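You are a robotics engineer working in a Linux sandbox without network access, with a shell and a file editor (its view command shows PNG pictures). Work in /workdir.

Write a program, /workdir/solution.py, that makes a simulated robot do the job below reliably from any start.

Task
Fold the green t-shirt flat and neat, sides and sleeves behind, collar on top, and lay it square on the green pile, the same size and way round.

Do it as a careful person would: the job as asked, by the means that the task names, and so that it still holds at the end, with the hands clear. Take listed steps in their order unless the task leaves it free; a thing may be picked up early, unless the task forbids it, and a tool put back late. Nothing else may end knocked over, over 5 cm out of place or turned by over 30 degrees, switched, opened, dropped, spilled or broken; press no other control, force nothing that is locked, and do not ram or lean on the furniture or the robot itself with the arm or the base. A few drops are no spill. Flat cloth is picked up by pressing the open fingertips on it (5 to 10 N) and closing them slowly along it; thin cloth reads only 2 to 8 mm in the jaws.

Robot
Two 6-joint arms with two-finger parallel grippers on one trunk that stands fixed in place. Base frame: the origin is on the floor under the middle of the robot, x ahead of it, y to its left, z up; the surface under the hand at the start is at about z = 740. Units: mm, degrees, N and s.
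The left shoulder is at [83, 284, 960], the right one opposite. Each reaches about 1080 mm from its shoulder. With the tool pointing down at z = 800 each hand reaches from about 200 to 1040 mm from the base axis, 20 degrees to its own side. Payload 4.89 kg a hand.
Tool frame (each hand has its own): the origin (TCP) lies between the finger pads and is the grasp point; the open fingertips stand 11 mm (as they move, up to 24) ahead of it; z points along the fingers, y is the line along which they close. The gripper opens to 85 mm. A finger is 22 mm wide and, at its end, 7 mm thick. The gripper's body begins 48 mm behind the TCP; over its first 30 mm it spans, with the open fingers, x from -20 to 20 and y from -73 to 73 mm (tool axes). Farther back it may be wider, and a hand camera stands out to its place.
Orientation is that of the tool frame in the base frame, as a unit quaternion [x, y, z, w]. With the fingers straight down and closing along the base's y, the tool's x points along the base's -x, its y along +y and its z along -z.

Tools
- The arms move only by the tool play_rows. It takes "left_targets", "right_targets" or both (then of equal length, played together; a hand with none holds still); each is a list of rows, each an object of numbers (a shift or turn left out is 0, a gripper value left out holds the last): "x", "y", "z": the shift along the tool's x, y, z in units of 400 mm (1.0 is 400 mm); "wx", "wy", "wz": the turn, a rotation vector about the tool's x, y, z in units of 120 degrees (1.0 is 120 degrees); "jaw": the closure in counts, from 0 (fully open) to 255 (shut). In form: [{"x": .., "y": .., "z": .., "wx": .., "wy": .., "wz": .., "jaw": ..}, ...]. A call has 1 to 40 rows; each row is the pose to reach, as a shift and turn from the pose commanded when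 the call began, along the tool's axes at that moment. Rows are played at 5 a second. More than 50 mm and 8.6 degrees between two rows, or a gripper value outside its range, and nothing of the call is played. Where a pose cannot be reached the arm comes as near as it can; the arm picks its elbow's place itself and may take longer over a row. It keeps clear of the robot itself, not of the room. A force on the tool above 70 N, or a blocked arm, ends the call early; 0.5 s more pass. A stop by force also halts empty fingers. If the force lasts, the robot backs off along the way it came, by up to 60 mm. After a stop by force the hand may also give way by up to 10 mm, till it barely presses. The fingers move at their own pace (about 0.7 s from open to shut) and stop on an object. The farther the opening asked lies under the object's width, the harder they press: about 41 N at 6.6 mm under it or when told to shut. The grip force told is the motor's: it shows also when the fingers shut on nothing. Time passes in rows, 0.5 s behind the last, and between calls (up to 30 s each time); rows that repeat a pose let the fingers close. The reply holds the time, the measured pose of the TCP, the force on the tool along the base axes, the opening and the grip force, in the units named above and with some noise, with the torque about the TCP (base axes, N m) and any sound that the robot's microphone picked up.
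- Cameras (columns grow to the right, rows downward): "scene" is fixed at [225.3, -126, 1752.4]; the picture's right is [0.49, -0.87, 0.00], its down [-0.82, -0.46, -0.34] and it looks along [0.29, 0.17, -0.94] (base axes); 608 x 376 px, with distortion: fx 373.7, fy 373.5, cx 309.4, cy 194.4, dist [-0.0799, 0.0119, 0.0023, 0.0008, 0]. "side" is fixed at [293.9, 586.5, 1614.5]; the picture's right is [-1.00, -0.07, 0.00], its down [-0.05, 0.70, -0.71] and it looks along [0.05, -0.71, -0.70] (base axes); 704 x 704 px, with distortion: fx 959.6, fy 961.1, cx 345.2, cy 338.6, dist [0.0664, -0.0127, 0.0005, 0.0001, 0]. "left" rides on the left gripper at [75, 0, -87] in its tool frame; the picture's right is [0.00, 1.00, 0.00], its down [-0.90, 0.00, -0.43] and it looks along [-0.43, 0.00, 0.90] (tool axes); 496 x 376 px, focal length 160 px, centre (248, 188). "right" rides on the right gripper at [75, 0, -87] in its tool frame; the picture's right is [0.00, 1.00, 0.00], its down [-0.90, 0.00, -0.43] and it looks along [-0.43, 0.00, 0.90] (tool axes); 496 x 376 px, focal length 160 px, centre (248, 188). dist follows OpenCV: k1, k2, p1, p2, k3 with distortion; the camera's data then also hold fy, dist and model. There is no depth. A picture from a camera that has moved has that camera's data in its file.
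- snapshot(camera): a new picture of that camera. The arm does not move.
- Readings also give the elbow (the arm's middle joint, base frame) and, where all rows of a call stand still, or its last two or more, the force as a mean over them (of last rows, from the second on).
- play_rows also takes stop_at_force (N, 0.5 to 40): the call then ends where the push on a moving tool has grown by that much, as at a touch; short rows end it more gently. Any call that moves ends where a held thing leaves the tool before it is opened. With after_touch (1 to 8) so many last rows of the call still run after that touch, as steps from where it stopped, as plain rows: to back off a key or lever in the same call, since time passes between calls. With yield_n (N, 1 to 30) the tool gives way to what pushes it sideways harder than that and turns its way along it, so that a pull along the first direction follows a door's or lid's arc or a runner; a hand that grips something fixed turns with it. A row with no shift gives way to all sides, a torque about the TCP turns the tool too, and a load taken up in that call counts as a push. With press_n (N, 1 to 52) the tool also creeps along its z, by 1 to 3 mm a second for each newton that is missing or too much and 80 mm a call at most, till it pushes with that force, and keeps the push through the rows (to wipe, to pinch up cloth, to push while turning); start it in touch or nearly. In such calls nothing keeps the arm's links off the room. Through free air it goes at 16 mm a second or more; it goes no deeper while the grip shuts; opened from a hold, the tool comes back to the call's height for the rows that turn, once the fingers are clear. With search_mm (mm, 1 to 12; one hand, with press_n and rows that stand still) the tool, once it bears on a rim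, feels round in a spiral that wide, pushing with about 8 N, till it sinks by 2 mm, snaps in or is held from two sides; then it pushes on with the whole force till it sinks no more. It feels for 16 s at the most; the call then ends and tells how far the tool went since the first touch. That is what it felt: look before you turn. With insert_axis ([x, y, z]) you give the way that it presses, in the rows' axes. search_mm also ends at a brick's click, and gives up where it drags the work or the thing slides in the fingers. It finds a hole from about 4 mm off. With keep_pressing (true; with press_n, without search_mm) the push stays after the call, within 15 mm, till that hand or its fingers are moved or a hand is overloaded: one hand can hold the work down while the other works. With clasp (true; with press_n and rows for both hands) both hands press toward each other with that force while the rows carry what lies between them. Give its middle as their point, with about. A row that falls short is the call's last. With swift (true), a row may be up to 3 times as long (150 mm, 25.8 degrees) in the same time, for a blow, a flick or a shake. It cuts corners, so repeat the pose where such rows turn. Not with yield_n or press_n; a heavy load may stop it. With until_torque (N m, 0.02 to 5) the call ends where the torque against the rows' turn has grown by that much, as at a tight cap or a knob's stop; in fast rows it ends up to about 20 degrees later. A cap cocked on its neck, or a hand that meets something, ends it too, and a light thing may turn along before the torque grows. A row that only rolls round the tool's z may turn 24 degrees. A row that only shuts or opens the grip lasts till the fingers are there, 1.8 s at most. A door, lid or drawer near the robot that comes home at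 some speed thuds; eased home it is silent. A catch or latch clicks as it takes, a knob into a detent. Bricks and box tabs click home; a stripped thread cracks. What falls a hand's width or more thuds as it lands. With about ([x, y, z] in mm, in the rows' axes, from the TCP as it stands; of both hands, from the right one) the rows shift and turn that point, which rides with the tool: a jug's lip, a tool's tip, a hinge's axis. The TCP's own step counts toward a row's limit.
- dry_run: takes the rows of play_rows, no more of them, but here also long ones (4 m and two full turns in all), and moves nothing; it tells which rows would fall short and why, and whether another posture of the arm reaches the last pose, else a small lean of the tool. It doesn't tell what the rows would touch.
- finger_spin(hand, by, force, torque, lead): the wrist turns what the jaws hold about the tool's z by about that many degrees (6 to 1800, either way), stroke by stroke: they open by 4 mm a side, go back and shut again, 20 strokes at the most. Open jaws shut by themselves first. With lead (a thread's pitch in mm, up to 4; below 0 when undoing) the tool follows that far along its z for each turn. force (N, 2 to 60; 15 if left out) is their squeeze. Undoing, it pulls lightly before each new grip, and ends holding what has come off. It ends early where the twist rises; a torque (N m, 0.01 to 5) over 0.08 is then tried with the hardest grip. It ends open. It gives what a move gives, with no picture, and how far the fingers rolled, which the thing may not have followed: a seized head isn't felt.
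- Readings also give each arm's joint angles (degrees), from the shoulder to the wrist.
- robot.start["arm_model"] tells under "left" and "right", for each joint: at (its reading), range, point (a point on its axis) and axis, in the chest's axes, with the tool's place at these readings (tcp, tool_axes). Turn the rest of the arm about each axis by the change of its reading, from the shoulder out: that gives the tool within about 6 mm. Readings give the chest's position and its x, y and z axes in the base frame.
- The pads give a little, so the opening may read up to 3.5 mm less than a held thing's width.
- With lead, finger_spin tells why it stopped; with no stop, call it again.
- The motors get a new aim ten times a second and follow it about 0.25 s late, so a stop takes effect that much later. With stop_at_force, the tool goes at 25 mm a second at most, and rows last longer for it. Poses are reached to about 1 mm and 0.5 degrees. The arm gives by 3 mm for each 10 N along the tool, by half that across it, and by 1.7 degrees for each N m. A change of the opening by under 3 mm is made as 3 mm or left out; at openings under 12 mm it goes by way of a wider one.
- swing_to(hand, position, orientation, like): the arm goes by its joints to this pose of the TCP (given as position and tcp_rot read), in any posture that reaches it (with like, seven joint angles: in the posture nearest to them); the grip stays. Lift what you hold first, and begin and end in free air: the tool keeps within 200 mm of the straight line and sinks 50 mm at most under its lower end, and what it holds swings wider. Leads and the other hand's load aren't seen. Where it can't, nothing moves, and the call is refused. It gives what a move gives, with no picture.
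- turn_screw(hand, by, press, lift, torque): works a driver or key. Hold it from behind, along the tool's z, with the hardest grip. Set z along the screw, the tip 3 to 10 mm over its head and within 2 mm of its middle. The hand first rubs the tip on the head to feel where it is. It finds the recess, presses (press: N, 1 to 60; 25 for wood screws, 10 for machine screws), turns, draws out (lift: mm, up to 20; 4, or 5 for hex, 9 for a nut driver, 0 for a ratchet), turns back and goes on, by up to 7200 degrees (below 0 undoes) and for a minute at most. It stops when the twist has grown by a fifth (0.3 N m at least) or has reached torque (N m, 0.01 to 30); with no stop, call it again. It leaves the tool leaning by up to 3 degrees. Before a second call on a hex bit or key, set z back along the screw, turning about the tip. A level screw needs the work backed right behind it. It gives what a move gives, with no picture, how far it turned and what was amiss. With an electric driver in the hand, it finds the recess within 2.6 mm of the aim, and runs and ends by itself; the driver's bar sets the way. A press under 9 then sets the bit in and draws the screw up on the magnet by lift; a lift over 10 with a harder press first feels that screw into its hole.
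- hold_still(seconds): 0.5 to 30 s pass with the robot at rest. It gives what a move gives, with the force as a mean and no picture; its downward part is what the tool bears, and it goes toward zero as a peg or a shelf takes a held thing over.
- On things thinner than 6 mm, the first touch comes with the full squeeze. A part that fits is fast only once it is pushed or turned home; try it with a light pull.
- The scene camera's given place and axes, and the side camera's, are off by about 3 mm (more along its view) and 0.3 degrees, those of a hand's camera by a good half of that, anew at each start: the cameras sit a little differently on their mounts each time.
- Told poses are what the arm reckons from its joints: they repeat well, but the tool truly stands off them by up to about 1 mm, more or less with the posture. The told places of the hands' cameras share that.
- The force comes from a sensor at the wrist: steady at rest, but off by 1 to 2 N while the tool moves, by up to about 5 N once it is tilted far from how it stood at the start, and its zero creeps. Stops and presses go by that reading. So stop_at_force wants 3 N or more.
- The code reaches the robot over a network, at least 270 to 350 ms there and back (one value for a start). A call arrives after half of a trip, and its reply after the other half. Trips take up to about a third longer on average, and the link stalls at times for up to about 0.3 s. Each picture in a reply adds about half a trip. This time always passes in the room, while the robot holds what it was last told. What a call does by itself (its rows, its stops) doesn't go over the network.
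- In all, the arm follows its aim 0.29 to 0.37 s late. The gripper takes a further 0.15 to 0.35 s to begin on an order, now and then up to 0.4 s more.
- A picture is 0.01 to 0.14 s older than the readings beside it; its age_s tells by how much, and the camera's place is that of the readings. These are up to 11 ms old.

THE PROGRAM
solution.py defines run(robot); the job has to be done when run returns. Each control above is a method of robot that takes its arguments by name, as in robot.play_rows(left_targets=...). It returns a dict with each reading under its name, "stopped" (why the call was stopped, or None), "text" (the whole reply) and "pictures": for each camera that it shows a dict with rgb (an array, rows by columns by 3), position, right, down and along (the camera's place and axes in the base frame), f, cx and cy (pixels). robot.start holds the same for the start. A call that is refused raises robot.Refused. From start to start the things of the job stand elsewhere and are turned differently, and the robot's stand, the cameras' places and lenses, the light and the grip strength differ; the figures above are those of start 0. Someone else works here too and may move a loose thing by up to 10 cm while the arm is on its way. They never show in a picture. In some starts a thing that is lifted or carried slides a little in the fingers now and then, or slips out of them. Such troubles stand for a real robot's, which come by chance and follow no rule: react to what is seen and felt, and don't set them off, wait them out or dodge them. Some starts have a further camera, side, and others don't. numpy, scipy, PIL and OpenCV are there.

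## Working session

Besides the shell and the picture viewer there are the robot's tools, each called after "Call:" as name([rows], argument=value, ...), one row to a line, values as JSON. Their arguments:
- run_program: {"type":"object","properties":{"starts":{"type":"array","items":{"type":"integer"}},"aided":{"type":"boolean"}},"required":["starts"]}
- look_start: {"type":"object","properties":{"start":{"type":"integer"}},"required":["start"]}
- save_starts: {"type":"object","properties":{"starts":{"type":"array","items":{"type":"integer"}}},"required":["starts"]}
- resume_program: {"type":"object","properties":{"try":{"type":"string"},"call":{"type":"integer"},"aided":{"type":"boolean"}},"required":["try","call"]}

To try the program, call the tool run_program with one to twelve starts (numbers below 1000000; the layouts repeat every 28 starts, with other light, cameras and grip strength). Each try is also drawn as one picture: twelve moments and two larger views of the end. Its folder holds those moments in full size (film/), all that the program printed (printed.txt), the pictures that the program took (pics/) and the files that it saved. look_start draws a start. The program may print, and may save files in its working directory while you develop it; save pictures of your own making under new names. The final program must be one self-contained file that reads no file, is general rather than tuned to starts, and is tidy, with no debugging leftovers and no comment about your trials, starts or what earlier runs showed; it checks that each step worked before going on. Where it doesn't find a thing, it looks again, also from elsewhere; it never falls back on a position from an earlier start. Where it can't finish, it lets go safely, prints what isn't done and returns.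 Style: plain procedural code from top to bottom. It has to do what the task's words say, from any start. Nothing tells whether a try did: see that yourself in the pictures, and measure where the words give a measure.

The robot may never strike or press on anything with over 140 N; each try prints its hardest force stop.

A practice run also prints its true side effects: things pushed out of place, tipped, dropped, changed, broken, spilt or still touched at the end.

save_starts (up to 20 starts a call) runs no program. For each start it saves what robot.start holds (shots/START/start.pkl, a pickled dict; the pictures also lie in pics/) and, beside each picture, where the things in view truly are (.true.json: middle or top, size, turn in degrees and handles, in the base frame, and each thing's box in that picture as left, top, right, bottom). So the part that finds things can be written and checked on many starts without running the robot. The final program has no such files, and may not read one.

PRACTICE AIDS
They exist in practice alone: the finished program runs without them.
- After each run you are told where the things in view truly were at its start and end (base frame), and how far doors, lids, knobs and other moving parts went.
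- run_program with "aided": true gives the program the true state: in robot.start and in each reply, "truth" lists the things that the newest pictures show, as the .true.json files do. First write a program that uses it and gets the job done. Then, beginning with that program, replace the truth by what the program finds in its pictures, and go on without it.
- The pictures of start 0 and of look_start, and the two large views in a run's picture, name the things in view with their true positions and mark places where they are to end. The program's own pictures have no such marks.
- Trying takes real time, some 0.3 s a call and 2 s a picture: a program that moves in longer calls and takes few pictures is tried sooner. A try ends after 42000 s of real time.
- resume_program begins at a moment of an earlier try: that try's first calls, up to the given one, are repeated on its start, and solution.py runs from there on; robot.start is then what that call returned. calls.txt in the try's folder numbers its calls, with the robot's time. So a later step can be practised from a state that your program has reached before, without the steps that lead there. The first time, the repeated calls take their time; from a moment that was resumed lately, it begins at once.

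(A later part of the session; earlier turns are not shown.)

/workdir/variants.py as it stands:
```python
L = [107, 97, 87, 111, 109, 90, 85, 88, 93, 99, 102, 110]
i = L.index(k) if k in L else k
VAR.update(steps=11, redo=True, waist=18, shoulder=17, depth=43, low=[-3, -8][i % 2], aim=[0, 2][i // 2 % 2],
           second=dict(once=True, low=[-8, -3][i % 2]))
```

```bash
cd /workdir; ls; wc -l core.py dev.py variants.py; cat core.py
```

```text
__pycache__
build.sh
c1.py
c2.py
c3.py
c4.py
calib.py
core.py
core_007.py
core_008.py
core_010.py
core_011.py
core_012.py
core_013.py
core_014.py
core_015.py
crop.py
dev.py
e1.py
e10.py
e11.py
e12.py
e13.py
e14.py
e15.py
e16.py
e17.py
e18.py
e2.py
e3.py
e4.py
e5.py
e6.py
e7.py
e8.py
e9.py
ed.py
edit12.py
edit15.py
fin.py
folds.pkl
geo.py
h1.py
hm.py
lay.py
lg.py
lib.py
mk.py
mock.py
mont.py
ms.sh
outl.pkl
p1.py
pics
runs
rv.py
shots
solution.py
spread.pkl
start0
summ.py
t1.py
t10.py
t2.py
t3.py
t4.py
t5.py
t6.py
t7.py
t8.py
t9.py
tables.json
variants.py
vw.py
 1171 core.py
   55 dev.py
    4 variants.py
 1230 total
"""Spread a crumpled t-shirt, fold it, and lay it square on the pile of folded ones.

Lengths are in mm and angles in degrees, in the robot's base frame.
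"""
import itertools

import cv2
import numpy as np
from scipy.ndimage import binary_fill_holes, gaussian_filter1d, label
from scipy.spatial.transform import Rotation, Slerp

HANDS = ("left", "right")
SIDE = {"left": 1, "right": -1}
TABLE = 740.0                      # height of the table's top
TIP = 24.0                         # the shut fingertips stand this far ahead of the TCP
HEM, LENGTH = 350.0, 475.0         # rough width and length of the spread shirt
STATIONS = np.arange(45, 400, 50)  # distances from the hem at which the shirt's sides are checked
WOOD = np.array([155.0, 128.0, 92.0])  # the table's colour, to which each camera is balanced
UP = np.array([0.0, 0.0, 1.0])
DOWN = Rotation.from_quat([0, 1, 0, 0])

state = {}
VAR = {}


# ---------------------------------------------------------------- geometry

def xy(x, y):
    return np.array([x, y], float)


def at(point, z):
    return np.array([point[0], point[1], z], float)


def norm(v):
    return np.linalg.norm(v, axis=-1)


def unit(v):
    return v / np.maximum(norm(v), 1e-9)[..., None]


def wrap(angle):
    return (angle + 180) % 360 - 180


def bearing(v):
    return np.degrees(np.arctan2(v[..., 1], v[..., 0]))


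def toward(angle):
    return xy(np.cos(np.radians(angle)), np.sin(np.radians(angle)))


def left_of(v):
    return xy(-v[1], v[0])


def in_frame(points, origin, ahead):
    """How far the points lie ahead of the origin, and how far to its left."""
    return (points - origin) @ ahead, (points - origin) @ left_of(ahead)


# ---------------------------------------------------------------- a model of the arms

# Each link is a row of six beads: post, upper arm, elbow, forearm, two wrist links, gripper, knuckles, fingers, camera.
RADII = np.repeat([68, 76, 66, 46, 44, 44, 44, 24, 18, 24], 6)
# The robot keeps a hand farther from the other arm's thick links than from the rest of it.
SHY = np.outer(np.arange(60) < 18, np.arange(60) >= 36)
SPACING = (RADII[:, None] + RADII + 20 * (SHY | SHY.T)).astype(np.float32)
# Ways to hold the tool, as (turn, direction of lean, lean). In the level ones both fingertips touch the table.
FREE = np.array([(turn, way, lean) for turn in (0, -30, 30, -60, 60) for lean in (0, 7, 14, 22, 30, 40, 50, 62, 76, 90)
                 for way in (range(-180, 180, 45) if lean else [0])], float)
LEVEL = np.array([(turn, 0, lean) for turn in range(-75, 76, 15) for lean in range(-52, 53, 4)], float)


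def heading(hand, p):
    """The direction of the arm's plane when its wrist is over p."""
    dx, dy = p[..., 0] - 60, p[..., 1] - 420 * SIDE[hand]
    return np.degrees(np.arctan2(dy, dx) + SIDE[hand] * np.arcsin(134 / np.maximum(np.hypot(dx, dy), 140)))


def arm(hand, p, rot):
    """For tool poses: beads along the links, the room left to limits and furniture, and the last joint's angle."""
    p = np.atleast_2d(p)
    x, y, z = rot.as_matrix().reshape(-1, 3, 3).transpose(2, 0, 1)
    wrist2 = p - 242 * z
    a = np.radians(heading(hand, wrist2))
    out = np.stack([np.cos(a), np.sin(a), 0 * a], -1)
    across = np.cross(UP, out)
    inward = -SIDE[hand] * across
    link = unit(np.cross(z, across))
    wrist1 = wrist2 - 100 * link
    base = np.array([60, 420 * SIDE[hand], 960]) + 0 * p
    radius, rise = ((wrist1 - base) * out).sum(1), wrist1[:, 2] - 960
    reach = np.hypot(radius, rise)
    c = np.clip(reach, 60, 816)
    a = np.arctan2(rise, radius) + np.arccos(np.clip((425 ** 2 + c * c - 392 ** 2) / (850 * c), -1, 1))
    elbow = base + 425 * (np.cos(a)[:, None] * out + np.sin(a)[:, None] * UP)
    fore = base + radius[:, None] * out + rise[:, None] * UP
    links = [(base - 170 * UP, base + 20 * UP), (base + 138 * inward, elbow + 138 * inward),
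             (elbow + 150 * inward, elbow), (elbow, fore), (fore - 15 * inward, wrist1), (wrist1 - 20 * link, wrist2),
             (wrist2 - 20 * z, p - 75 * z), (p - 55 * z - 45 * y, p - 55 * z + 45 * y), (p - 55 * z, p + 15 * z),
             (p - 100 * z, p - 90 * z + 78 * x)]
    beads = np.stack([s + (e - s) * t for s, e in links for t in np.linspace(0, 1, 6)], 1)
    roll = np.degrees(np.arctan2((x * np.cross(z, link)).sum(1), -(x * link).sum(1)))
    itself = (norm(beads[:, 24:, None] - beads[:, None, :12]) - RADII[24:, None] - RADII[:12]).min((1, 2))
    trunk = (np.maximum(beads[:, 24:, 0] - 175, beads[:, 24:, 2] - 805) - RADII[24:]).min(1)
    wall = (state["table"]["far"] - beads[..., 0] - RADII).min(1)
    height = beads[..., 2] - RADII - TABLE
    room = np.min([798 - reach, radius - 170, (168 - abs(roll)) * 3, itself - 10, trunk - 15, wall - 20,
                   height[:, 12:42].min(1) - 15, height[:, -1] - 8, (norm(np.cross(z, across)) - 0.35) * 200], 0)
    return beads, room, roll


def roll_of(hand, pose):
    return arm(hand, *pose)[2][0]


def gap(left, right):
    """The least distance between the two arms, from their beads."""
    a, b = left.astype(np.float32), right.astype(np.float32)
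    square = (a * a).sum(-1)[..., :, None] + (b * b).sum(-1)[..., None, :] - 2 * a @ np.swapaxes(b, -1, -2)
    return (np.sqrt(np.maximum(square, 0)) - SPACING).min((-1, -2))


def stances(hand, tip, yaw, level=False):
    """Tool poses with the fingertips at tip that close along about yaw + 90, and what each of them costs."""
    plane = heading(hand, tip)
    turn, way, lean = (LEVEL if level else FREE).T
    yaw = plane + np.clip(yaw - plane, -165, 165) + turn
    way = yaw if level else plane + way
    rot = Rotation.from_euler("ZYZ", np.c_[way, -lean, yaw - way], degrees=True) * DOWN
    z = rot.apply(UP)
    p = tip - TIP * z + np.outer(11 * norm(z[:, :2]), UP)
    beads, room, _ = arm(hand, p, rot)
    cost = abs(turn) / 12 + abs(lean) / 8 + np.maximum(-room, 0) + 100 * (abs(yaw - plane) > 166)
    best = np.argsort(cost + 4 * level)[:180]
    return dict(p=p[best], rot=rot[best], z=z[best], beads=beads[best], turn=turn[best],
                cost=cost[best] * (3 if level else 1))


def cheapest_path(steps, other):
    """One stance for each step, changing smoothly and clear of the other arm's beads. Returns their numbers and the cost."""
    total, trail = 0, []
    for i, step in enumerate(steps):
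        if i:
            last = steps[i - 1]
            both = total + 16 * (1 - step["z"] @ last["z"].T) + abs(step["turn"][:, None] - last["turn"]) / 20
            trail.append(both.argmin(1))
            total = both.min(1)
        total = total + step["cost"] + (np.maximum(32 - gap(step["beads"], other[i]), 0) / 2 if other else 0)
    picks = [total.argmin()]
    for back in trail[::-1]:
        picks.append(back[picks[-1]])
    return picks[::-1], total.min()


def plan(ways, holding=()):
    """Tool poses for ways of (fingertip point, closing direction). A way begins with a pinch unless the hand is holding.

    Returns for each hand the poses that lead to each point of its way, and the least room that the arms have there.
    There are no poses where the arms would meet.
    """
    lengths = np.max([norm(np.diff([w[0] for w in way], axis=0)) for way in ways.values()], 0)
    counts = np.r_[1, np.maximum(np.ceil(lengths / 90), 1)].astype(int)
    times = np.cumsum(np.repeat(1 / counts, counts)) - 1
    choices = []
    for hand, way in ways.items():
        dense = np.stack([np.interp(times, range(len(way)), c) for c in np.array([[*p, a - 90] for p, a in way]).T], -1)
        points, yaws = dense[:, :3], dense[:, 3]
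        rolls = yaws - heading(hand, points)
        halves = sorted(range(-5, 6), key=lambda k: abs(rolls + 180 * k).max())[:2]
        if hand in holding:
            halves = [round((roll_of(hand, state["pose"][hand]) - rolls[0]) / 180)]
        choices.append([])
        for k in halves:
            first = stances(hand, points[0], yaws[0] + 180 * k, hand not in holding)
            turn = 0 if hand in holding else first["turn"][0]
            twist = abs(rolls + 180 * k + turn)
            if not choices[-1] or twist.max() < 195:
                steps = [stances(hand, p, a + 180 * k + turn) for p, a in zip(points[1:], yaws[1:])]
                choices[-1].append(([dict(first, turn=first["turn"] - turn)] + steps, np.maximum(twist - 165, 0).sum() / 8 + twist.mean() / 100))
    best = None
    for combination in itertools.product(*choices):
        steps, picks, costs, other = {hand: c[0] for hand, c in zip(ways, combination)}, {}, {}, None
        for hand in list(ways) * len(ways):
            picks[hand], costs[hand] = cheapest_path(steps[hand], other)
            other = [step["beads"][i] for step, i in zip(steps[hand], picks[hand])]
        total = sum(costs.values()) + sum(c[1] for c in combination)
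        if best is None or total < best[0]:
            best = total, {hand: [(step["p"][i], step["rot"][i]) for step, i in zip(steps[hand], picks[hand])] for hand in ways}
    poses = {hand: [raised(hand, pose, 0) for pose in way] for hand, way in best[1].items()}
    between = clearance(poses)[1]
    if between < -10:
        return None, -np.inf
    legs = {hand: [way[end - count:end] for count, end in zip(counts, np.cumsum(counts))] for hand, way in poses.items()}
    return legs, min(clearance(best[1])[0], between)


def clearance(ways):
    """The least room that the arms have along their poses: to their limits, and to each other. Below 0 they get stuck."""
    arms = [arm(hand, np.array([q[0] for q in way]), Rotation.concatenate([q[1] for q in way])) for hand, way in ways.items()]
    return min(a[1].min() for a in arms) + 18, gap(arms[0][0], arms[1][0]).min() - 8 if len(arms) == 2 else np.inf


def raised(hand, pose, rise):
    """The pose that much higher, and as much nearer to the shoulder as the arm then needs."""
    back = at(-toward(heading(hand, pose[0])), 0)
    places = pose[0] + rise * UP + np.outer(np.arange(0, 0.8 * rise + 60, 6), back)
    room = arm(hand, places, Rotation.concatenate([pose[1]] * len(places)))[1]
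    return places[np.argmax(np.minimum(room, -8) - np.arange(len(places)))], pose[1]


def rest_pose(hand):
    return np.array([470.0, 470.0 * SIDE[hand], 1080.0]), DOWN


def viewpoint(hand, point, height, yaw):
    """A tool pose from which the hand's camera looks down on the point from that height."""
    place, ray = state["camera"][hand]
    plane = heading(hand, point)
    turn, way, lean = FREE.T
    rot = Rotation.from_euler("ZYZ", np.c_[plane + way, -lean, yaw + turn - plane - way], degrees=True) * DOWN
    rot = rot * Rotation.align_vectors([UP], [ray])[0]
    p = point - rot.apply(place + height * ray)
    i = np.argmin(abs(turn) / 30 + lean / 8 + np.maximum(-arm(hand, p, rot)[1], 0))
    return p[i], rot[i]


# ---------------------------------------------------------------- moving

def measured(hand):
    reading = state["reading"]
    return np.array(reading[hand + "_position"], float), Rotation.from_quat(reading[hand + "_tcp_rot"])


def fingertips(hand):
    p, rot = state["pose"][hand]
    return p + TIP * rot.apply(UP)


def holds(hand):
    return 0.8 < state["reading"][hand + "_opening"] < 22


def shifted(pose, shift):
    return pose[0] + shift, pose[1]


def play(tracks, openings=None, **options):
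    """Play a pose a row for each hand. Returns whether the rows ran to their end."""
    def row(origin, pose, opening):
        shift = origin[1].inv().apply(pose[0] - origin[0]) / 400
        turn = (origin[1].inv() * pose[1]).as_rotvec(degrees=True) / 120
        values = dict(zip(("x", "y", "z", "wx", "wy", "wz"), map(float, [*shift, *turn])))
        if opening is not None:
            values["jaw"] = float(np.interp(opening, [0, 14, 29.5, 49.2, 72.4, 85], [255, 200, 160, 107, 40, 0]))
        return values

    count = max(map(len, tracks.values()))
    openings = np.broadcast_to(openings, count)
    for start in range(0, count, 40):
        part = slice(start, start + 40)
        rows = {hand + "_targets": [row(state["pose"][hand], *step) for step in zip(track[part], openings[part])]
                for hand, track in tracks.items()}
        state["reading"] = state["robot"].play_rows(**rows, **options)
        arrived = not state["reading"]["stopped"]
        for hand, track in tracks.items():
            (p, rot), (aim, aimed) = measured(hand), track[part][-1]
            force = np.array(state["reading"][hand + "_ft_force"])
            loaded = norm(force) > 4
            off = np.degrees((rot.inv() * aimed).magnitude())
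            state["pose"][hand] = p - 0.3 * force * loaded, rot if off > (3 if loaded else 0.7) else aimed
            arrived = arrived and (norm(p - aim) < 12 or "press_n" in options)
        if not arrived:
            return False
    return True


def unwound(hand, start, end):
    """Poses from start to end such that the last joint does not pass its stop."""
    a, b = roll_of(hand, start), roll_of(hand, end)
    def spin(angle):
        return Rotation.from_euler("z", angle, degrees=True)
    lean = Slerp([0, 1], Rotation.concatenate([start[1] * spin(a), end[1] * spin(b)]))
    steps = np.linspace(0, 1, int(abs(b - a) // 50) + 2)[1:]
    return [(start[0] + (end[0] - start[0]) * t, lean(t) * spin(-a - (b - a) * t)) for t in steps]


def paced(ways, step):
    """Rows of at most that length through the poses of each hand, which the hands pass together."""
    keys = {}
    for hand, way in ways.items():
        times, poses = [0.0], [state["pose"][hand]]
        for i, pose in enumerate(way):
            more = unwound(hand, poses[-1], pose)
            poses += more
            times += list(i + np.arange(1, len(more) + 1) / len(more))
        keys[hand] = times, np.array([q[0] for q in poses]), Slerp(times, Rotation.concatenate([q[1] for q in poses]))

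    def sample(hand, t):
        times, points, turns = keys[hand]
        return np.stack([np.interp(t, times, c) for c in points.T], -1), turns(t)

    times = np.unique(np.round(np.concatenate([k[0] for k in keys.values()]), 9))
    rows = np.full(len(times) - 1, 1e-3)
    for hand in ways:
        p, rot = sample(hand, times)
        turned = np.degrees((rot[:-1].inv() * rot[1:]).magnitude())
        rows = np.max([rows, norm(np.diff(p, axis=0)) / step, turned / (8.2 * max(step / 48, 1))], 0)
    rows = np.r_[0, np.cumsum(rows)]
< truncated lines 393-966 >
...ert(0, ((middle + lift[0][0]) / 2, TABLE + 300, (line + 90) / 2))
    lay = [(xy(start, y), TABLE + 440, 90), (xy(start + 110, y), TABLE + 340, 90),
           (xy(end - 8, y), TABLE + 22, 90), (xy(end, y), TABLE + 22, 90)]
    laid = hang_and_lay(None, grips, closing, lift, [lay], (span, 540), holding)
    return [fingertips(hand)[:2] for hand in HANDS] if laid else None


def draw_out(points):
    """Hang the shirt from a tip on its left, trail it over the table, and take the trailing tip with the other hand."""
    grip, inward = tip_grip(points, np.argmax(points @ toward(140 if lies_open(points) else 90)))
    inward = wrap(inward + 90) - 90
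    x, y = max(state["table"]["near"] + 200, 520), max(work_place()[1], -200)
    poses, _ = plan({"left": [(at(grip, TABLE + 3), inward), (at(grip, TABLE + 300), inward), (at((x, y + 40), TABLE + 660), -90),
                              (at((x, y + 200), TABLE + 530), -90), (at((x, y + 440), TABLE + 300), -90)]})
    travel({"right": rest_pose("right")})
    if not (pinch(poses) and carry(poses, 1, 3, 70) and carry(poses, 3)):
        set_down()
        return None
    travel({"right": viewpoint("right", at((x, y + 150), TABLE), 360, -90)})
    mask = shirt_in(overhead([look("right")]))
    if mask is None:               # it hangs from a fold, too short to trail: laid back, its lowest tip is the next one taken
        travel({"right": rest_pose("right")})
        back = [(at((x, y + aside), TABLE + z), -90) for aside, z in ((460, 470), (410, 340), (170, 150), (40, 22), (25, 22))]
        lay_down(plan({"left": [(fingertips("left"), -90)] + back}, ["left"])[0], 1, 48)
        return None
    points = outline(mask)
    grip, inward = tip_grip(points, np.argmax(np.where(points[:, 1] < points[:, 1].min() + 110, points @ [0.9, -1], -np.inf)))
    return lay_by_tips({"left": fingertips("left"), "right": at(grip, TABLE + 3)}, {"left": -90, "right": inward}, ["left"])


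def lay_by_apex(points, ends):
    """The shirt lies doubled along the line between the ends: take the tip farthest from it, and the far end."""
    apex = np.argmax(abs((points - ends[0]) @ left_of(unit(ends[1] - ends[0]))))
    end = max(ends, key=lambda end: norm(end - points[apex]))
    far = np.argmax(np.where(norm(points - end) < 90, norm(points - points[apex]), 0))
    tips = dict(zip(HANDS, sorted((tip_grip(points, i) for i in (apex, far)), key=lambda tip: -tip[0][1])))
    return lay_by_tips({hand: at(tips[hand][0], TABLE + 3) for hand in HANDS}, {hand: tips[hand][1] for hand in HANDS})


def face_up(view):
    return ((view["flame"] | view["white"]) & view["shirt"]).sum() * PIXEL ** 2 > 600


def lay_by_hem(view, hem):
    """Lift the shirt by the corners of its hem and lay it across the table at the work place, face down where the arms can."""
    along = unit(hem[1] - hem[0])
    inward = left_of(along)
    corners = [corner_grip(view["shirt"] & (norm(GRID - corner) < 90), way * along - inward) + bite() * inward
               for corner, way in zip(hem, (-1, 1))]
    turn_over = face_up(view) if abs(along[0]) > 0.9 else along[1] < 0
    right, left = corners[::-1] if turn_over else corners
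    line = 90 + wrap(bearing(left - right) - 90)
    place = work_place()
    limit = min(state["table"]["left"] - 20, np.sqrt(1010 ** 2 - (place[0] - 195) ** 2) - 340)
    drag = np.clip(limit - place[1] - LENGTH, 15, 100)
    top = place + xy(0, LENGTH + drag)
    lift = [((left + right) / 2 + 60 * inward, TABLE + 200, line)]
    lays = [[((lift[0][0] + top) / 2, TABLE + LENGTH + 40, (line + skew) / 2), (top, TABLE + LENGTH + 10, skew),
             (top - xy(0, 110), TABLE + 400, skew), (top - xy(0, 310), TABLE + 250, skew / 2), (top - xy(0, 435), TABLE + 100, 0),
             (place + xy(0, 18 + drag / 3), TABLE + 25, 0), (place + xy(0, 18), TABLE + 12, 0), (place + xy(0, 3), TABLE + 12, 0)]
            for skew in (0, 12, 24, 36)]
    return hang_and_lay(view, {"left": at(left, TABLE + 2), "right": at(right, TABLE + 2)}, dict.fromkeys(HANDS, bearing(inward)),
                        lift, lays, (norm(left - right), HEM - 20), inward=inward)


def open_out(view, steps, ends):
    """Take the next step toward a spread shirt, and add its name to the steps so far.

    Ends are the two tips by which the shirt was last laid down, if it was. Returns the new ones, or None.
    """
    points = view["outline"]
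    hem = find_hem(points)
    if hem and steps[-1:] == ["hem"] and norm(hem[1] - hem[0]) < 0.88 * HEM:
        hem = None                 # a corner is tucked in, and another grip on it would keep it so
    if hem and steps[-3:] != ["hem"] * 3 and lay_by_hem(view, hem) is not None:
        steps.append("hem")
        return None
    if ends and steps[-3:] != ["apex"] * 3:
        steps.append("apex")
        return lay_by_apex(points, ends) or ends
    steps.append("tip")
    return draw_out(points)


def ready_to_fold(view):
    """The frame of the shirt if it lies flat and face down at the work place, else None."""
    body = measure_body(view["outline"])
    in_place = body and norm(body["origin"] - work_place()) < 75 and abs(bearing(body["ahead"]) - 90) < 15
    return body if in_place and not face_up(view) else None


# ---------------------------------------------------------------- folding

def fold(view, corners, inward, reaches, land):
    """Pinch an edge at its corners and lay it over inward, about a crease that lies that far from each corner."""
    ways = {}
    for hand, corner in corners.items():
        grip, reach = corner + bite() * inward, max(reaches[hand] - bite(), 15)
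        ways[hand] = [(at(grip + inward * reach * (1 - np.cos(a)), TABLE + 2 + 0.8 * reach * np.sin(a) + land * a / np.pi), bearing(inward))
                      for a in np.radians(np.arange(0, 181, 30))]
        ways[hand].append((ways[hand][-1][0] + at(12 * inward, 0), bearing(inward)))
    poses, _ = plan(ways)
    if len(corners) == 1:
        travel({hand: rest_pose(hand) for hand in HANDS})
    if poses and pinch(poses, view, inward):
        lay_down(poses, 1, 35)


def crease(u):
    """How far from the middle line the sides are folded, at that distance from the hem.

    A flap rolls open a little when the shirt is carried, so the crease lies inside the pile's edge, most of all at the hem.
    """
    return state["pile"]["width"] / 2 - VAR['waist'] + (VAR['waist'] - VAR['shoulder']) * u / (0.92 * LENGTH)


def fold_side(view, body, way, hands):
    """Fold one side onto the back: the left hand takes the sleeve, the right one the corner of the hem."""
    origin, ahead, out = body["origin"], body["ahead"], way * left_of(body["ahead"])
    cloth, upper = view["shirt"] & on_table(30), (GRID - origin) @ ahead > LENGTH / 2
    corners = {"left": corner_grip(cloth & upper, out + 0.35 * ahead), "right": corner_grip(cloth & ~upper, out - ahead)}
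    low, high = origin + out * (crease(0) + VAR['low'] * way), origin + ahead * LENGTH + out * (crease(LENGTH) + 7 * way)  # the upper flap draws tighter
    inward = -way * left_of(unit(high - low))
    fold(view, {hand: corners[hand] for hand in hands}, inward, {hand: (low - corners[hand]) @ inward for hand in hands}, 14)


def fold_sides(view, body):
    """Fold both sides onto the back, and again what still lies beyond a crease. Returns the new view and frame, or None."""
    for folds_left in range(5, -1, -1):
        beyond = {way: side_profile(view["outline"], body, way) - crease(STATIONS) for way in (-1, 1)}
        print('    beyond', *beyond.values())
        if min(np.median(part[4:]) for part in beyond.values()) < -20:
            break
        unfolded = [way for way in beyond if beyond[way].max() > 20]
        if not unfolded:
            return view, body
        if folds_left:
            halves = dict(zip(("right", "left"), np.split(beyond[unfolded[0]], [4])))
            fold_side(view, body, unfolded[0], [hand for hand in HANDS if halves[hand].max() > 20])
            view = find_shirt(body["origin"] + body["ahead"] * LENGTH / 2, 350, TABLE + 8)
            body = view and fit_body(view["outline"], body["origin"], body["ahead"], body["width"])
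            if not body:
                break
    return None


def fold_hem(view, body):
    """Fold the lower half onto the back of the upper one. Returns a view of the folded shirt and its frame, or None."""
    for _ in range(3):
        ahead = rectangle(view["outline"], body["ahead"])["ahead"]
        corners = {hand: corner_grip(view["shirt"], -SIDE[hand] * left_of(ahead) - ahead) for hand in HANDS}
        middle = body["origin"] + ahead * (body["length"] / 2 - 7)
        fold(view, corners, ahead, {hand: (middle - corners[hand]) @ ahead for hand in HANDS}, 28)
        view = find_shirt(middle + ahead * LENGTH / 4, 280, TABLE + 12)
        packet = view and measure_packet(view["outline"], ahead)
        if packet:
            return view, packet
        body = view and fit_body(view["outline"], body["origin"], ahead)
        if not body:
            break
    return None


# ---------------------------------------------------------------- stacking

def carry_to_pile(view, packet):
    """Lift the folded shirt by its fold and lay it on the pile, collar first, which turns it face up. Returns whether it got there."""
    pile, ahead = state["pile"], packet["ahead"]
    depth = VAR['depth'] - 7 + bite()              # deep enough to hold the flaps as well
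    middle, half = packet["origin"] + depth * ahead, min(packet["width"] / 2 - 19, 78)
    hang, top, line, goal = pile["length"] + 30 - depth, pile["top"], bearing(ahead) - 90, bearing(pile["ahead"]) + 90
    final = pile["centre"] - pile["ahead"] * (pile["length"] / 2 - depth + 2) + 2 * left_of(pile["ahead"])
    for sooner in range(0, 61, 15):    # where the pile is hard to reach, the collar is set down short of its place
        keys = [(middle + 60 * ahead, TABLE + 130, line), (middle + 150 * ahead, top + hang + 25, line)]
        keys += [(final + toward(goal - 90 + VAR['aim']) * out, top + z, goal) for out, z in (
            (hang - 12 - sooner, hang + 25), (hang - 20 - sooner, hang - 15), (0.52 * hang, 0.62 * hang), (35, 60), (0, 20), (2 - depth, 20))]
        poses, room = plan({hand: [(at(middle + way * half * toward(line), TABLE + 4), line + 90)]
                            + [(at(c + way * (half + 3) * toward(a), z), a + 90) for c, z, a in keys] for hand, way in SIDE.items()})
        if room > -8:
            break
    if not (poses and pinch(poses, view, ahead, depth + 22, 9)):
        return False
    if not carry(poses, 1, 4, 45):
        set_down()
        return False
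    lay_down(poses, 4, 30)
    return True


def fold_and_stack(view, body):
    """Fold the spread shirt and lay it on the pile. Returns whether it got there."""
    strip = fold_sides(view, body)
    view, packet = strip and fold_hem(*strip) or (None, None)
    for _ in range(3):
        if not packet:
            break
        follow_pile()
        if carry_to_pile(view, packet):
            return True
        view = find_shirt(packet["origin"] + packet["ahead"] * LENGTH / 4, 280, TABLE + 12)
        packet = view and not face_up(view) and measure_packet(view["outline"], packet["ahead"])
    return False


def inspect_pile():
    """Whether the shirt lies on the pile, and whether it lies there square, face up and the same way round."""
    pile = state["pile"]
    pictures = look_at_pile(pile["centre"])
    view = overhead(pictures[1:], pile["top"] + 12)
    parts = blobs(view["cloth"], 3, 25000)
    if not parts:
        return False, False
    part = min(parts, key=lambda part: norm(GRID[part].mean(0) - pile["centre"]))
    mark = logo(view, part)
    there = top_height(pictures, pile["flame"]) > pile["top"] + 4
    if not (there and mark):
        return there, False
    points, size = outline(part), xy(pile["length"], pile["width"])
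    offsets = np.array(in_frame(points, pile["centre"], pile["ahead"]))
    low, high = offsets.min(1), offsets.max(1)
    collar = in_frame(collar_tips(points, *mark).mean(0), pile["centre"], pile["ahead"])
    within = (np.maximum(high, -low) < size / 2 + 28).all() and (high - low < size + [37, 30]).all()
    centred = abs(collar[1] - (low[1] + high[1]) / 2) < 25 and norm(mark[0] - pile["flame"]) < 40
    print('    inspect', low, high, size, collar, mark[0] - pile['flame'], mark[1] @ pile['ahead'])
    return True, bool(within and centred and mark[1] @ pile["ahead"] > 0.9)


def take_back():
    """Lift the shirt off the pile by its chest and put it down at the work place."""
    pile = state["pile"]
    chest, closing, high = pile["centre"] + 30 * pile["ahead"], bearing(pile["ahead"]), pile["top"] + 430
    poses, _ = plan({"right": [(at(chest, pile["top"] + 16), closing), (at(chest, high), closing),
                               (at(work_place() + xy(-50, 170), high), closing)]})
    travel({"left": rest_pose("left")})
    if pinch(poses):
        carry(poses)
    set_down()


# ---------------------------------------------------------------- the job

def do_job():
    """Look at the shirt and take the step that it needs, until it lies on the pile. Returns what isn't done, or None."""
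    view = find_pile()
    if not view:
        return "the pile wasn't found, so the shirt is neither folded nor stacked"
    mask = shirt_in(view)
    centre = work_place() + xy(0, LENGTH / 2) if mask is None else GRID[mask].mean(0).astype(float)
    steps, ends = [], None
    for steps_left in range(VAR['steps'], -1, -1):
        view = find_shirt(centre)
        if not view:
            return "the shirt wasn't found, so it isn't folded and stacked"
        body = ready_to_fold(view)
        print('    steps', steps, body)
        if body:
            steps, ends = [], None
            if fold_and_stack(view, body):
                there, neat = inspect_pile()
                if neat:
                    return None
                if there and steps_left < 5:
                    return "the shirt is on the pile, but not neat and square"
                if there:
                    take_back()
            if VAR.get('once'): return 'once'
        elif steps_left:
            ends = open_out(view, steps, ends)
        follow_pile()
        centre = work_place() + xy(0, LENGTH / 2)
    return "the shirt could not be spread and folded, so it isn't on the pile"


def run(robot):
    state.update(robot=robot, reading=robot.start, camera={}, balance={}, doubt=False, misses=0)
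    state["pose"] = {hand: measured(hand) for hand in HANDS}
    try:
        for hand in HANDS:
            look(hand, robot.start["pictures"].get(hand))
        undone = do_job()
    except robot.Refused as refusal:
        undone = f"the shirt isn't folded and stacked, as the robot refused a move ({refusal})"
        set_down()
    travel({hand: rest_pose(hand) for hand in HANDS})
    print(f"Not done: {undone}." if undone else "The shirt lies folded on the pile.")
```

```bash
cd /workdir; sed -n 300,600p core.py
```

```text
            times += list(i + np.arange(1, len(more) + 1) / len(more))
        keys[hand] = times, np.array([q[0] for q in poses]), Slerp(times, Rotation.concatenate([q[1] for q in poses]))

    def sample(hand, t):
        times, points, turns = keys[hand]
        return np.stack([np.interp(t, times, c) for c in points.T], -1), turns(t)

    times = np.unique(np.round(np.concatenate([k[0] for k in keys.values()]), 9))
    rows = np.full(len(times) - 1, 1e-3)
    for hand in ways:
        p, rot = sample(hand, times)
        turned = np.degrees((rot[:-1].inv() * rot[1:]).magnitude())
        rows = np.max([rows, norm(np.diff(p, axis=0)) / step, turned / (8.2 * max(step / 48, 1))], 0)
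    rows = np.r_[0, np.cumsum(rows)]
    for count in itertools.count(1):
        ramp = np.arange(1, count + 1)
        speed = np.minimum(1, np.minimum(ramp, ramp[::-1]) / 2.5)
        if speed.sum() >= rows[-1]:
            break
    times = np.interp(np.cumsum(speed) / speed.sum() * rows[-1], rows, times)
    return {hand: list(zip(*sample(hand, times))) for hand in ways}


def move(ways, step=48, opening=None, **options):
    tracks = paced(ways, step)
    if step > 50:
        tracks = {hand: track + track[-1:] for hand, track in tracks.items()}
        options["swift"] = True
    return play(tracks, opening, **options)


def travel(goals, opening=None):
    """Bring empty hands to poses, high over the cloth, and one after the other where they would meet."""
    def high(hand, pose):
        return raised(hand, pose, max(0, TABLE + 170 - pose[0][2]))

    over, rest = {hand: high(hand, goals[hand]) for hand in goals}, {hand: rest_pose(hand) for hand in goals}
    for attempt in range(3):
        least = min(-10, clearance({hand: [state["pose"][hand]] for hand in HANDS})[1] - 5)
        stay = {hand: high(hand, state["pose"][hand]) for hand in goals}
        routes = [[]] + [[wait | {lead: over[lead]}] for wait in (stay, rest) for lead in goals] if attempt == 0 else []
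        routes += [[rest]] + [[stay | {first: rest[first]}, rest, rest | {lead: over[lead]}] for first in goals for lead in goals]
        best = None
        for route in routes:
            ways = {hand: [poses[hand] for poses in [stay, *route, over, goals]] for hand in goals}
            tracks = {hand: [state["pose"][hand]] for hand in HANDS} | paced(ways, 60)
            room, between = clearance({hand: track[2:] or track[-1:] for hand, track in tracks.items()})
            score = min(room, between, 12)
            if between > least and (best is None or score > best[0] + 3):
                best = score, ways
            if score == 12:
                break
        if best and move(best[1], 80 if attempt == 0 else 40, opening):
            return True
    return False


def let_go(hands=HANDS):
    play({hand: [state["pose"][hand]] for hand in hands}, 30)


def set_down():
    """Let go of what the hands still hold. What they hold high up is first lowered onto the table, away from the pile."""
    close = norm(fingertips("left") - fingertips("right")) < 450
    hands = [hand for hand in HANDS if holds(hand) or close]
    if any(holds(hand) and fingertips(hand)[2] > TABLE + 120 for hand in hands):
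        tips = np.array([fingertips(hand) for hand in hands])
        aside = at(work_place() + xy(-50, 170) - tips[:, :2].mean(0), 0)
        for shift in (aside, min(0, TABLE + 110 - tips[:, 2].min()) * UP):
            move({hand: [raised(hand, shifted(state["pose"][hand], shift), 0)] for hand in hands})
    let_go()


def bite():
    """How much deeper than 14 mm a pinch takes the cloth: more after a miss."""
    return 7 + 7 * min(state["misses"], 2)


def pinch(poses, view=None, inward=None, opening=45, force=7):
    """Press the open fingertips on the cloth and shut them, at the first pose of each hand.

    Given the way into the cloth, only the outer fingers move: they push its edge against the inner ones.
    Where the cloth no longer seems to lie as in the view, this is put off once, for a new look.
    """
    starts, sweeps = {}, {}
    for hand, way in poses.items():
        across = way[0][0][1].apply([0, 1, 0])
        sweeps[hand] = across * (0 if inward is None else np.sign(across[:2] @ inward) * (opening / 2 - 1.5))
        starts[hand] = shifted(way[0][0], -sweeps[hand])
    if not travel({hand: raised(hand, starts[hand], 55) for hand in poses}, opening):
        return False
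    state["doubt"] = view is not None and not state["doubt"] and not still_there(view, next(iter(poses)))
    if state["doubt"]:
        return False
    move({hand: [starts[hand]] for hand in poses}, 25, stop_at_force=20)
    if inward is None:
        play({hand: [state["pose"][hand]] for hand in poses}, 0, press_n=force)
    else:
        shut = np.array([0.25, 0.5, 0.75, 1, 1, 1, 1])
        play({hand: [shifted(state["pose"][hand], sweeps[hand] * t) for t in np.r_[0, shut[:-1]]] for hand in poses},
             opening * (1 - shut), press_n=force)
    held = all(map(holds, poses))
    state["misses"] = 0 if held else state["misses"] + 1
    if not held:
        let_go(poses)
    return held


def carry(poses, start=1, end=None, step=48):
    """Move hands that hold cloth through their poses. Returns whether they got there and still hold it."""
    ways = {hand: sum(way[start:end], []) for hand, way in poses.items()}
    for pace in (step, 20):
        if move(ways, pace):
            break
        off = sum(norm([q[0] for q in way] - state["pose"][hand][0]) for hand, way in ways.items())
        ways = {hand: way[min(np.argmin(off) + 1, len(way) - 1):] for hand, way in ways.items()}
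    return all(holds(hand) and norm(state["pose"][hand][0] - way[-1][0]) < 45 for hand, way in ways.items())


def lay_down(poses, start, step):
    """Carry the cloth on, and open the fingers on the way to the last poses, so that they smooth down what they held."""
    if not carry(poses, start, -1, step):
        set_down()
        return False
    ends = {}
    for hand, way in poses.items():                # fingers that lean would drag the cloth along, so they go less far
        p, (end, rot) = way[-2][-1][0], way[-1][-1]
        ends[hand] = [(p + (end - p) * rot.apply(UP)[2] ** 2, rot)]
    tracks = paced(ends, 13)
    play({hand: [state["pose"][hand]] + track for hand, track in tracks.items()}, 30)
    return True


# ---------------------------------------------------------------- seeing

PIXEL = 2.0
GRID = np.stack(np.meshgrid(1400 - PIXEL * np.arange(660), 950 - PIXEL * np.arange(1000), indexing="ij"), -1).astype(np.float32)


def to_pixels(points):
    return (GRID[0, 0] - points)[..., ::-1] / PIXEL


def project(picture, points):
    """Columns and rows at which the picture shows the points."""
    d = points - np.asarray(picture["position"], np.float32)
    x, y, z = [d @ np.asarray(picture[axis], np.float32) for axis in ("right", "down", "along")]
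    x, y = x / np.maximum(z, 1e-3), y / np.maximum(z, 1e-3)
    if "dist" in picture:
        k1, k2, p1, p2, k3 = map(float, picture["dist"])
        r2 = np.minimum(x * x + y * y, 2)
        k = 1 + r2 * (k1 + r2 * (k2 + r2 * k3))
        x, y = x * k + 2 * p1 * x * y + p2 * (r2 + 2 * x * x), y * k + p1 * (r2 + 2 * y * y) + 2 * p2 * x * y
    return picture["cx"] + picture["f"] * x, picture["cy"] + picture.get("fy", picture["f"]) * y


def look(hand, picture=None):
    """A picture from the hand's camera, cut off above the fingers. Notes where the camera sits on the hand."""
    picture = dict(picture or state["robot"].snapshot(camera=hand)["pictures"][hand], name=hand)
    p, rot = measured(hand)
    rows = int(project(picture, p + rot.apply([14, 0, 27]))[1])
    picture["whole"], picture["rgb"] = picture["rgb"], picture["rgb"][:rows]
    middle = np.tan(np.arctan((np.array([0, rows]) - picture["cy"]) / picture["f"]).mean())
    ray = unit(picture["along"] + middle * np.array(picture["down"]))
    state["camera"][hand] = rot.inv().apply(picture["position"] - p), rot.inv().apply(ray)
    return picture


def sample(picture, points):
    """The picture's colours at a grid of points, and where it shows them."""
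    cols, rows = [np.clip(c, -9, 9999).astype(np.float32) for c in project(picture, points)]
    height, width = picture["rgb"].shape[:2]
    seen = (cols > 1) & (cols < width - 2) & (rows > 1) & (rows < height - 2)
    return cv2.remap(picture["rgb"].astype(np.float32), cols, rows, cv2.INTER_CUBIC), seen


def woodlike(image):
    r, g, b = np.moveaxis(image, -1, 0)
    return (r > 0.97 * g) & (r > 1.3 * b) & (g > 1.1 * b) & (r > 45)


def on_table(margin=6):
    t, x, y = state["table"], GRID[..., 0], GRID[..., 1]
    return (x > t["near"] + margin) & (x < t["far"] - margin) & (y < t["left"] - margin) & (y > t["right"] + margin)


def overhead(pictures, z=TABLE + 4):
    """The pictures drawn onto the level plane at height z, with masks of what they show there."""
    points = np.dstack([GRID, np.full(GRID.shape[:2], z, np.float32)])
    image, best = np.zeros_like(points), np.full(GRID.shape[:2], np.inf)
    for picture in pictures:
        colours, seen = sample(picture, points)
        wood = colours[seen & on_table() & woodlike(colours)]
        if len(wood) > 5000:
            state["balance"][picture["name"]] = WOOD / np.median(wood, 0)
        d = points - np.asarray(picture["position"], np.float32)
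        cost = norm(d) / picture["f"] + 3 * norm(d[..., :2]) / abs(d[..., 2])
        take = seen & (cost < best)
        image[take], best[take] = colours[take] * state["balance"].get(picture["name"], 1), cost[take]
    r, g, b = np.moveaxis(cv2.GaussianBlur(image, (0, 0), 0.7), -1, 0)
    green = (r < 0.97 * g) & (g > 1.15 * b) & (g > 20)
    flame = (r > 2.6 * b) & (r > 1.2 * g) & (r > 110)
    white = (b > 0.8 * r) & (b > 140) & on_table()
    cloth = cv2.morphologyEx((green | flame | white).astype(np.uint8), cv2.MORPH_CLOSE, disc(5)) > 0
    return dict(image=image, seen=np.isfinite(best), green=green, flame=flame, white=white, wood=woodlike(image), z=z,
                cloth=binary_fill_holes(cloth & on_table(-8)), eyes=[np.array(p["position"]) for p in pictures])


def disc(radius):
    size = 2 * round(radius / PIXEL) + 1
    return cv2.getStructuringElement(cv2.MORPH_ELLIPSE, (size, size))


def blobs(mask, radius=3, least=4000):
    """The parts of a mask that a disc fits into, the largest first."""
    mask = cv2.morphologyEx(mask.astype(np.uint8), cv2.MORPH_OPEN, disc(radius))
    _, labels, stats, _ = cv2.connectedComponentsWithStats(mask, connectivity=4)
    return [labels == i for i in np.argsort(-stats[:, 4]) if i and stats[i, 4] * PIXEL ** 2 > least]


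def outline(mask):
    """Points every 2 mm round a blob, with the blob on their left."""
    contour = max(cv2.findContours(mask.astype(np.uint8), cv2.RETR_EXTERNAL, cv2.CHAIN_APPROX_NONE)[0], key=len)[:, 0]
    points = gaussian_filter1d(GRID[contour[:, 1], contour[:, 0]].astype(float), 1.5, axis=0, mode="wrap")
    if cv2.contourArea(points.astype(np.float32), oriented=True) < 0:
        points = points[::-1]
    run = np.r_[0, np.cumsum(norm(np.diff(points, axis=0)))]
    points = np.stack([np.interp(np.arange(0, run[-1], 2), run, c) for c in points.T], -1)
    ahead = unit(np.roll(points, -2, 0) - np.roll(points, 2, 0))
    return points + ahead[:, ::-1] * [1, -1] * PIXEL / 2


def survey(centre, height, z):
    """Look down on the table round the centre with both hands."""
    travel({hand: viewpoint(hand, at(centre + xy(0, SIDE[hand] * 0.45 * height), z), height, 90 * SIDE[hand]) for hand in HANDS})
    return overhead([look(hand) for hand in HANDS], z)


def still_there(view, hand):
    """Whether the cloth under the hand lies as it did in the view."""
    picture = look(hand)
    now = overhead([dict(picture, rgb=picture["whole"])], view["z"])
    near = (norm(GRID - fingertips(hand)[:2]) < 70) & now["seen"] & view["seen"]
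    gone = now["wood"] & ~now["cloth"] & (cv2.erode(view["cloth"].astype(np.uint8), disc(14)) > 0)
    come = now["green"] & (cv2.dilate(view["cloth"].astype(np.uint8), disc(35)) == 0)
    return (near & (gone | come)).sum() * PIXEL ** 2 < 500


def scan(x, lengthwise):
    """Look over the table from high up, along its length or across it."""
    travel({hand: viewpoint(hand, at((x, 280 * SIDE[hand]), TABLE), 620, 0 if lengthwise else 90 * SIDE[hand]) for hand in HANDS})
    return [look(hand) for hand in HANDS]


def table_extent(pictures, axis, band):
    """From where to where the table reaches along an axis, judged within a band of the other one. Else None."""
    view = overhead(pictures, TABLE)
    counted = view["seen"] & (GRID[..., 1 - axis] > band[0]) & (GRID[..., 1 - axis] < band[1])
    share = ((view["green"] | view["wood"]) & counted).sum(1 - axis) / (counted.sum(1 - axis) + 1)
    labels, count = label(share > 0.7)
    if count == 0:
        return None
    along = (GRID[:, 0, 0], GRID[0, :, 1])[axis][labels == 1 + np.argmax(np.bincount(labels)[1:])]
    return float(along.min()), float(along.max())


def find_table(x):
    """Note where the table's edges are, with a first look at that distance. Returns a view of the table, or None."""
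    table = state["table"] = dict(near=100, far=1400, left=950, right=-1050)
    pictures = scan(x, False)
    depth = table_extent(pictures, 0, (-350, 350))
    if depth is None:
        return None
    table["near"], table["far"] = depth
    pictures += scan(np.mean(depth) - 40, True)
    length = table_extent(pictures, 1, depth)
    if length is None:
        return None
    table["right"], table["left"] = length
    return overhead(pictures, TABLE + 20)


def facing(points, direction):
    """The way that the side of an outline faces, which faces in about that direction."""
    for _ in range(3):
        out, along = in_frame(points, (points.min(0) + points.max(0)) / 2, direction)
        side = (out > 0) & (abs(along) < 0.65 * abs(along).max())
        direction = toward(bearing(direction) - np.degrees(np.arctan(np.polyfit(along[side], out[side], 1)[0])))
    return direction


def rectangle(points, ahead):
    """The rectangle that an outline follows, turned as nearly as possible toward ahead."""
    ahead = left_of(unit(facing(points, -left_of(ahead)) - facing(points, left_of(ahead))))
    centre, distances = (points.min(0) + points.max(0)) / 2, []
    for direction in (ahead, left_of(ahead), -ahead, -left_of(ahead)):
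        out, along = in_frame(points, centre, direction)
        distances.append(np.median(out[(out > 0) & (abs(along) < 0.6 * abs(along).max())]))
    front, left, back, right = distances
    centre = centre + ahead * (front - back) / 2 + left_of(ahead) * (left - right) / 2
    return dict(centre=centre, ahead=ahead, length=front + back, width=left + right)
```

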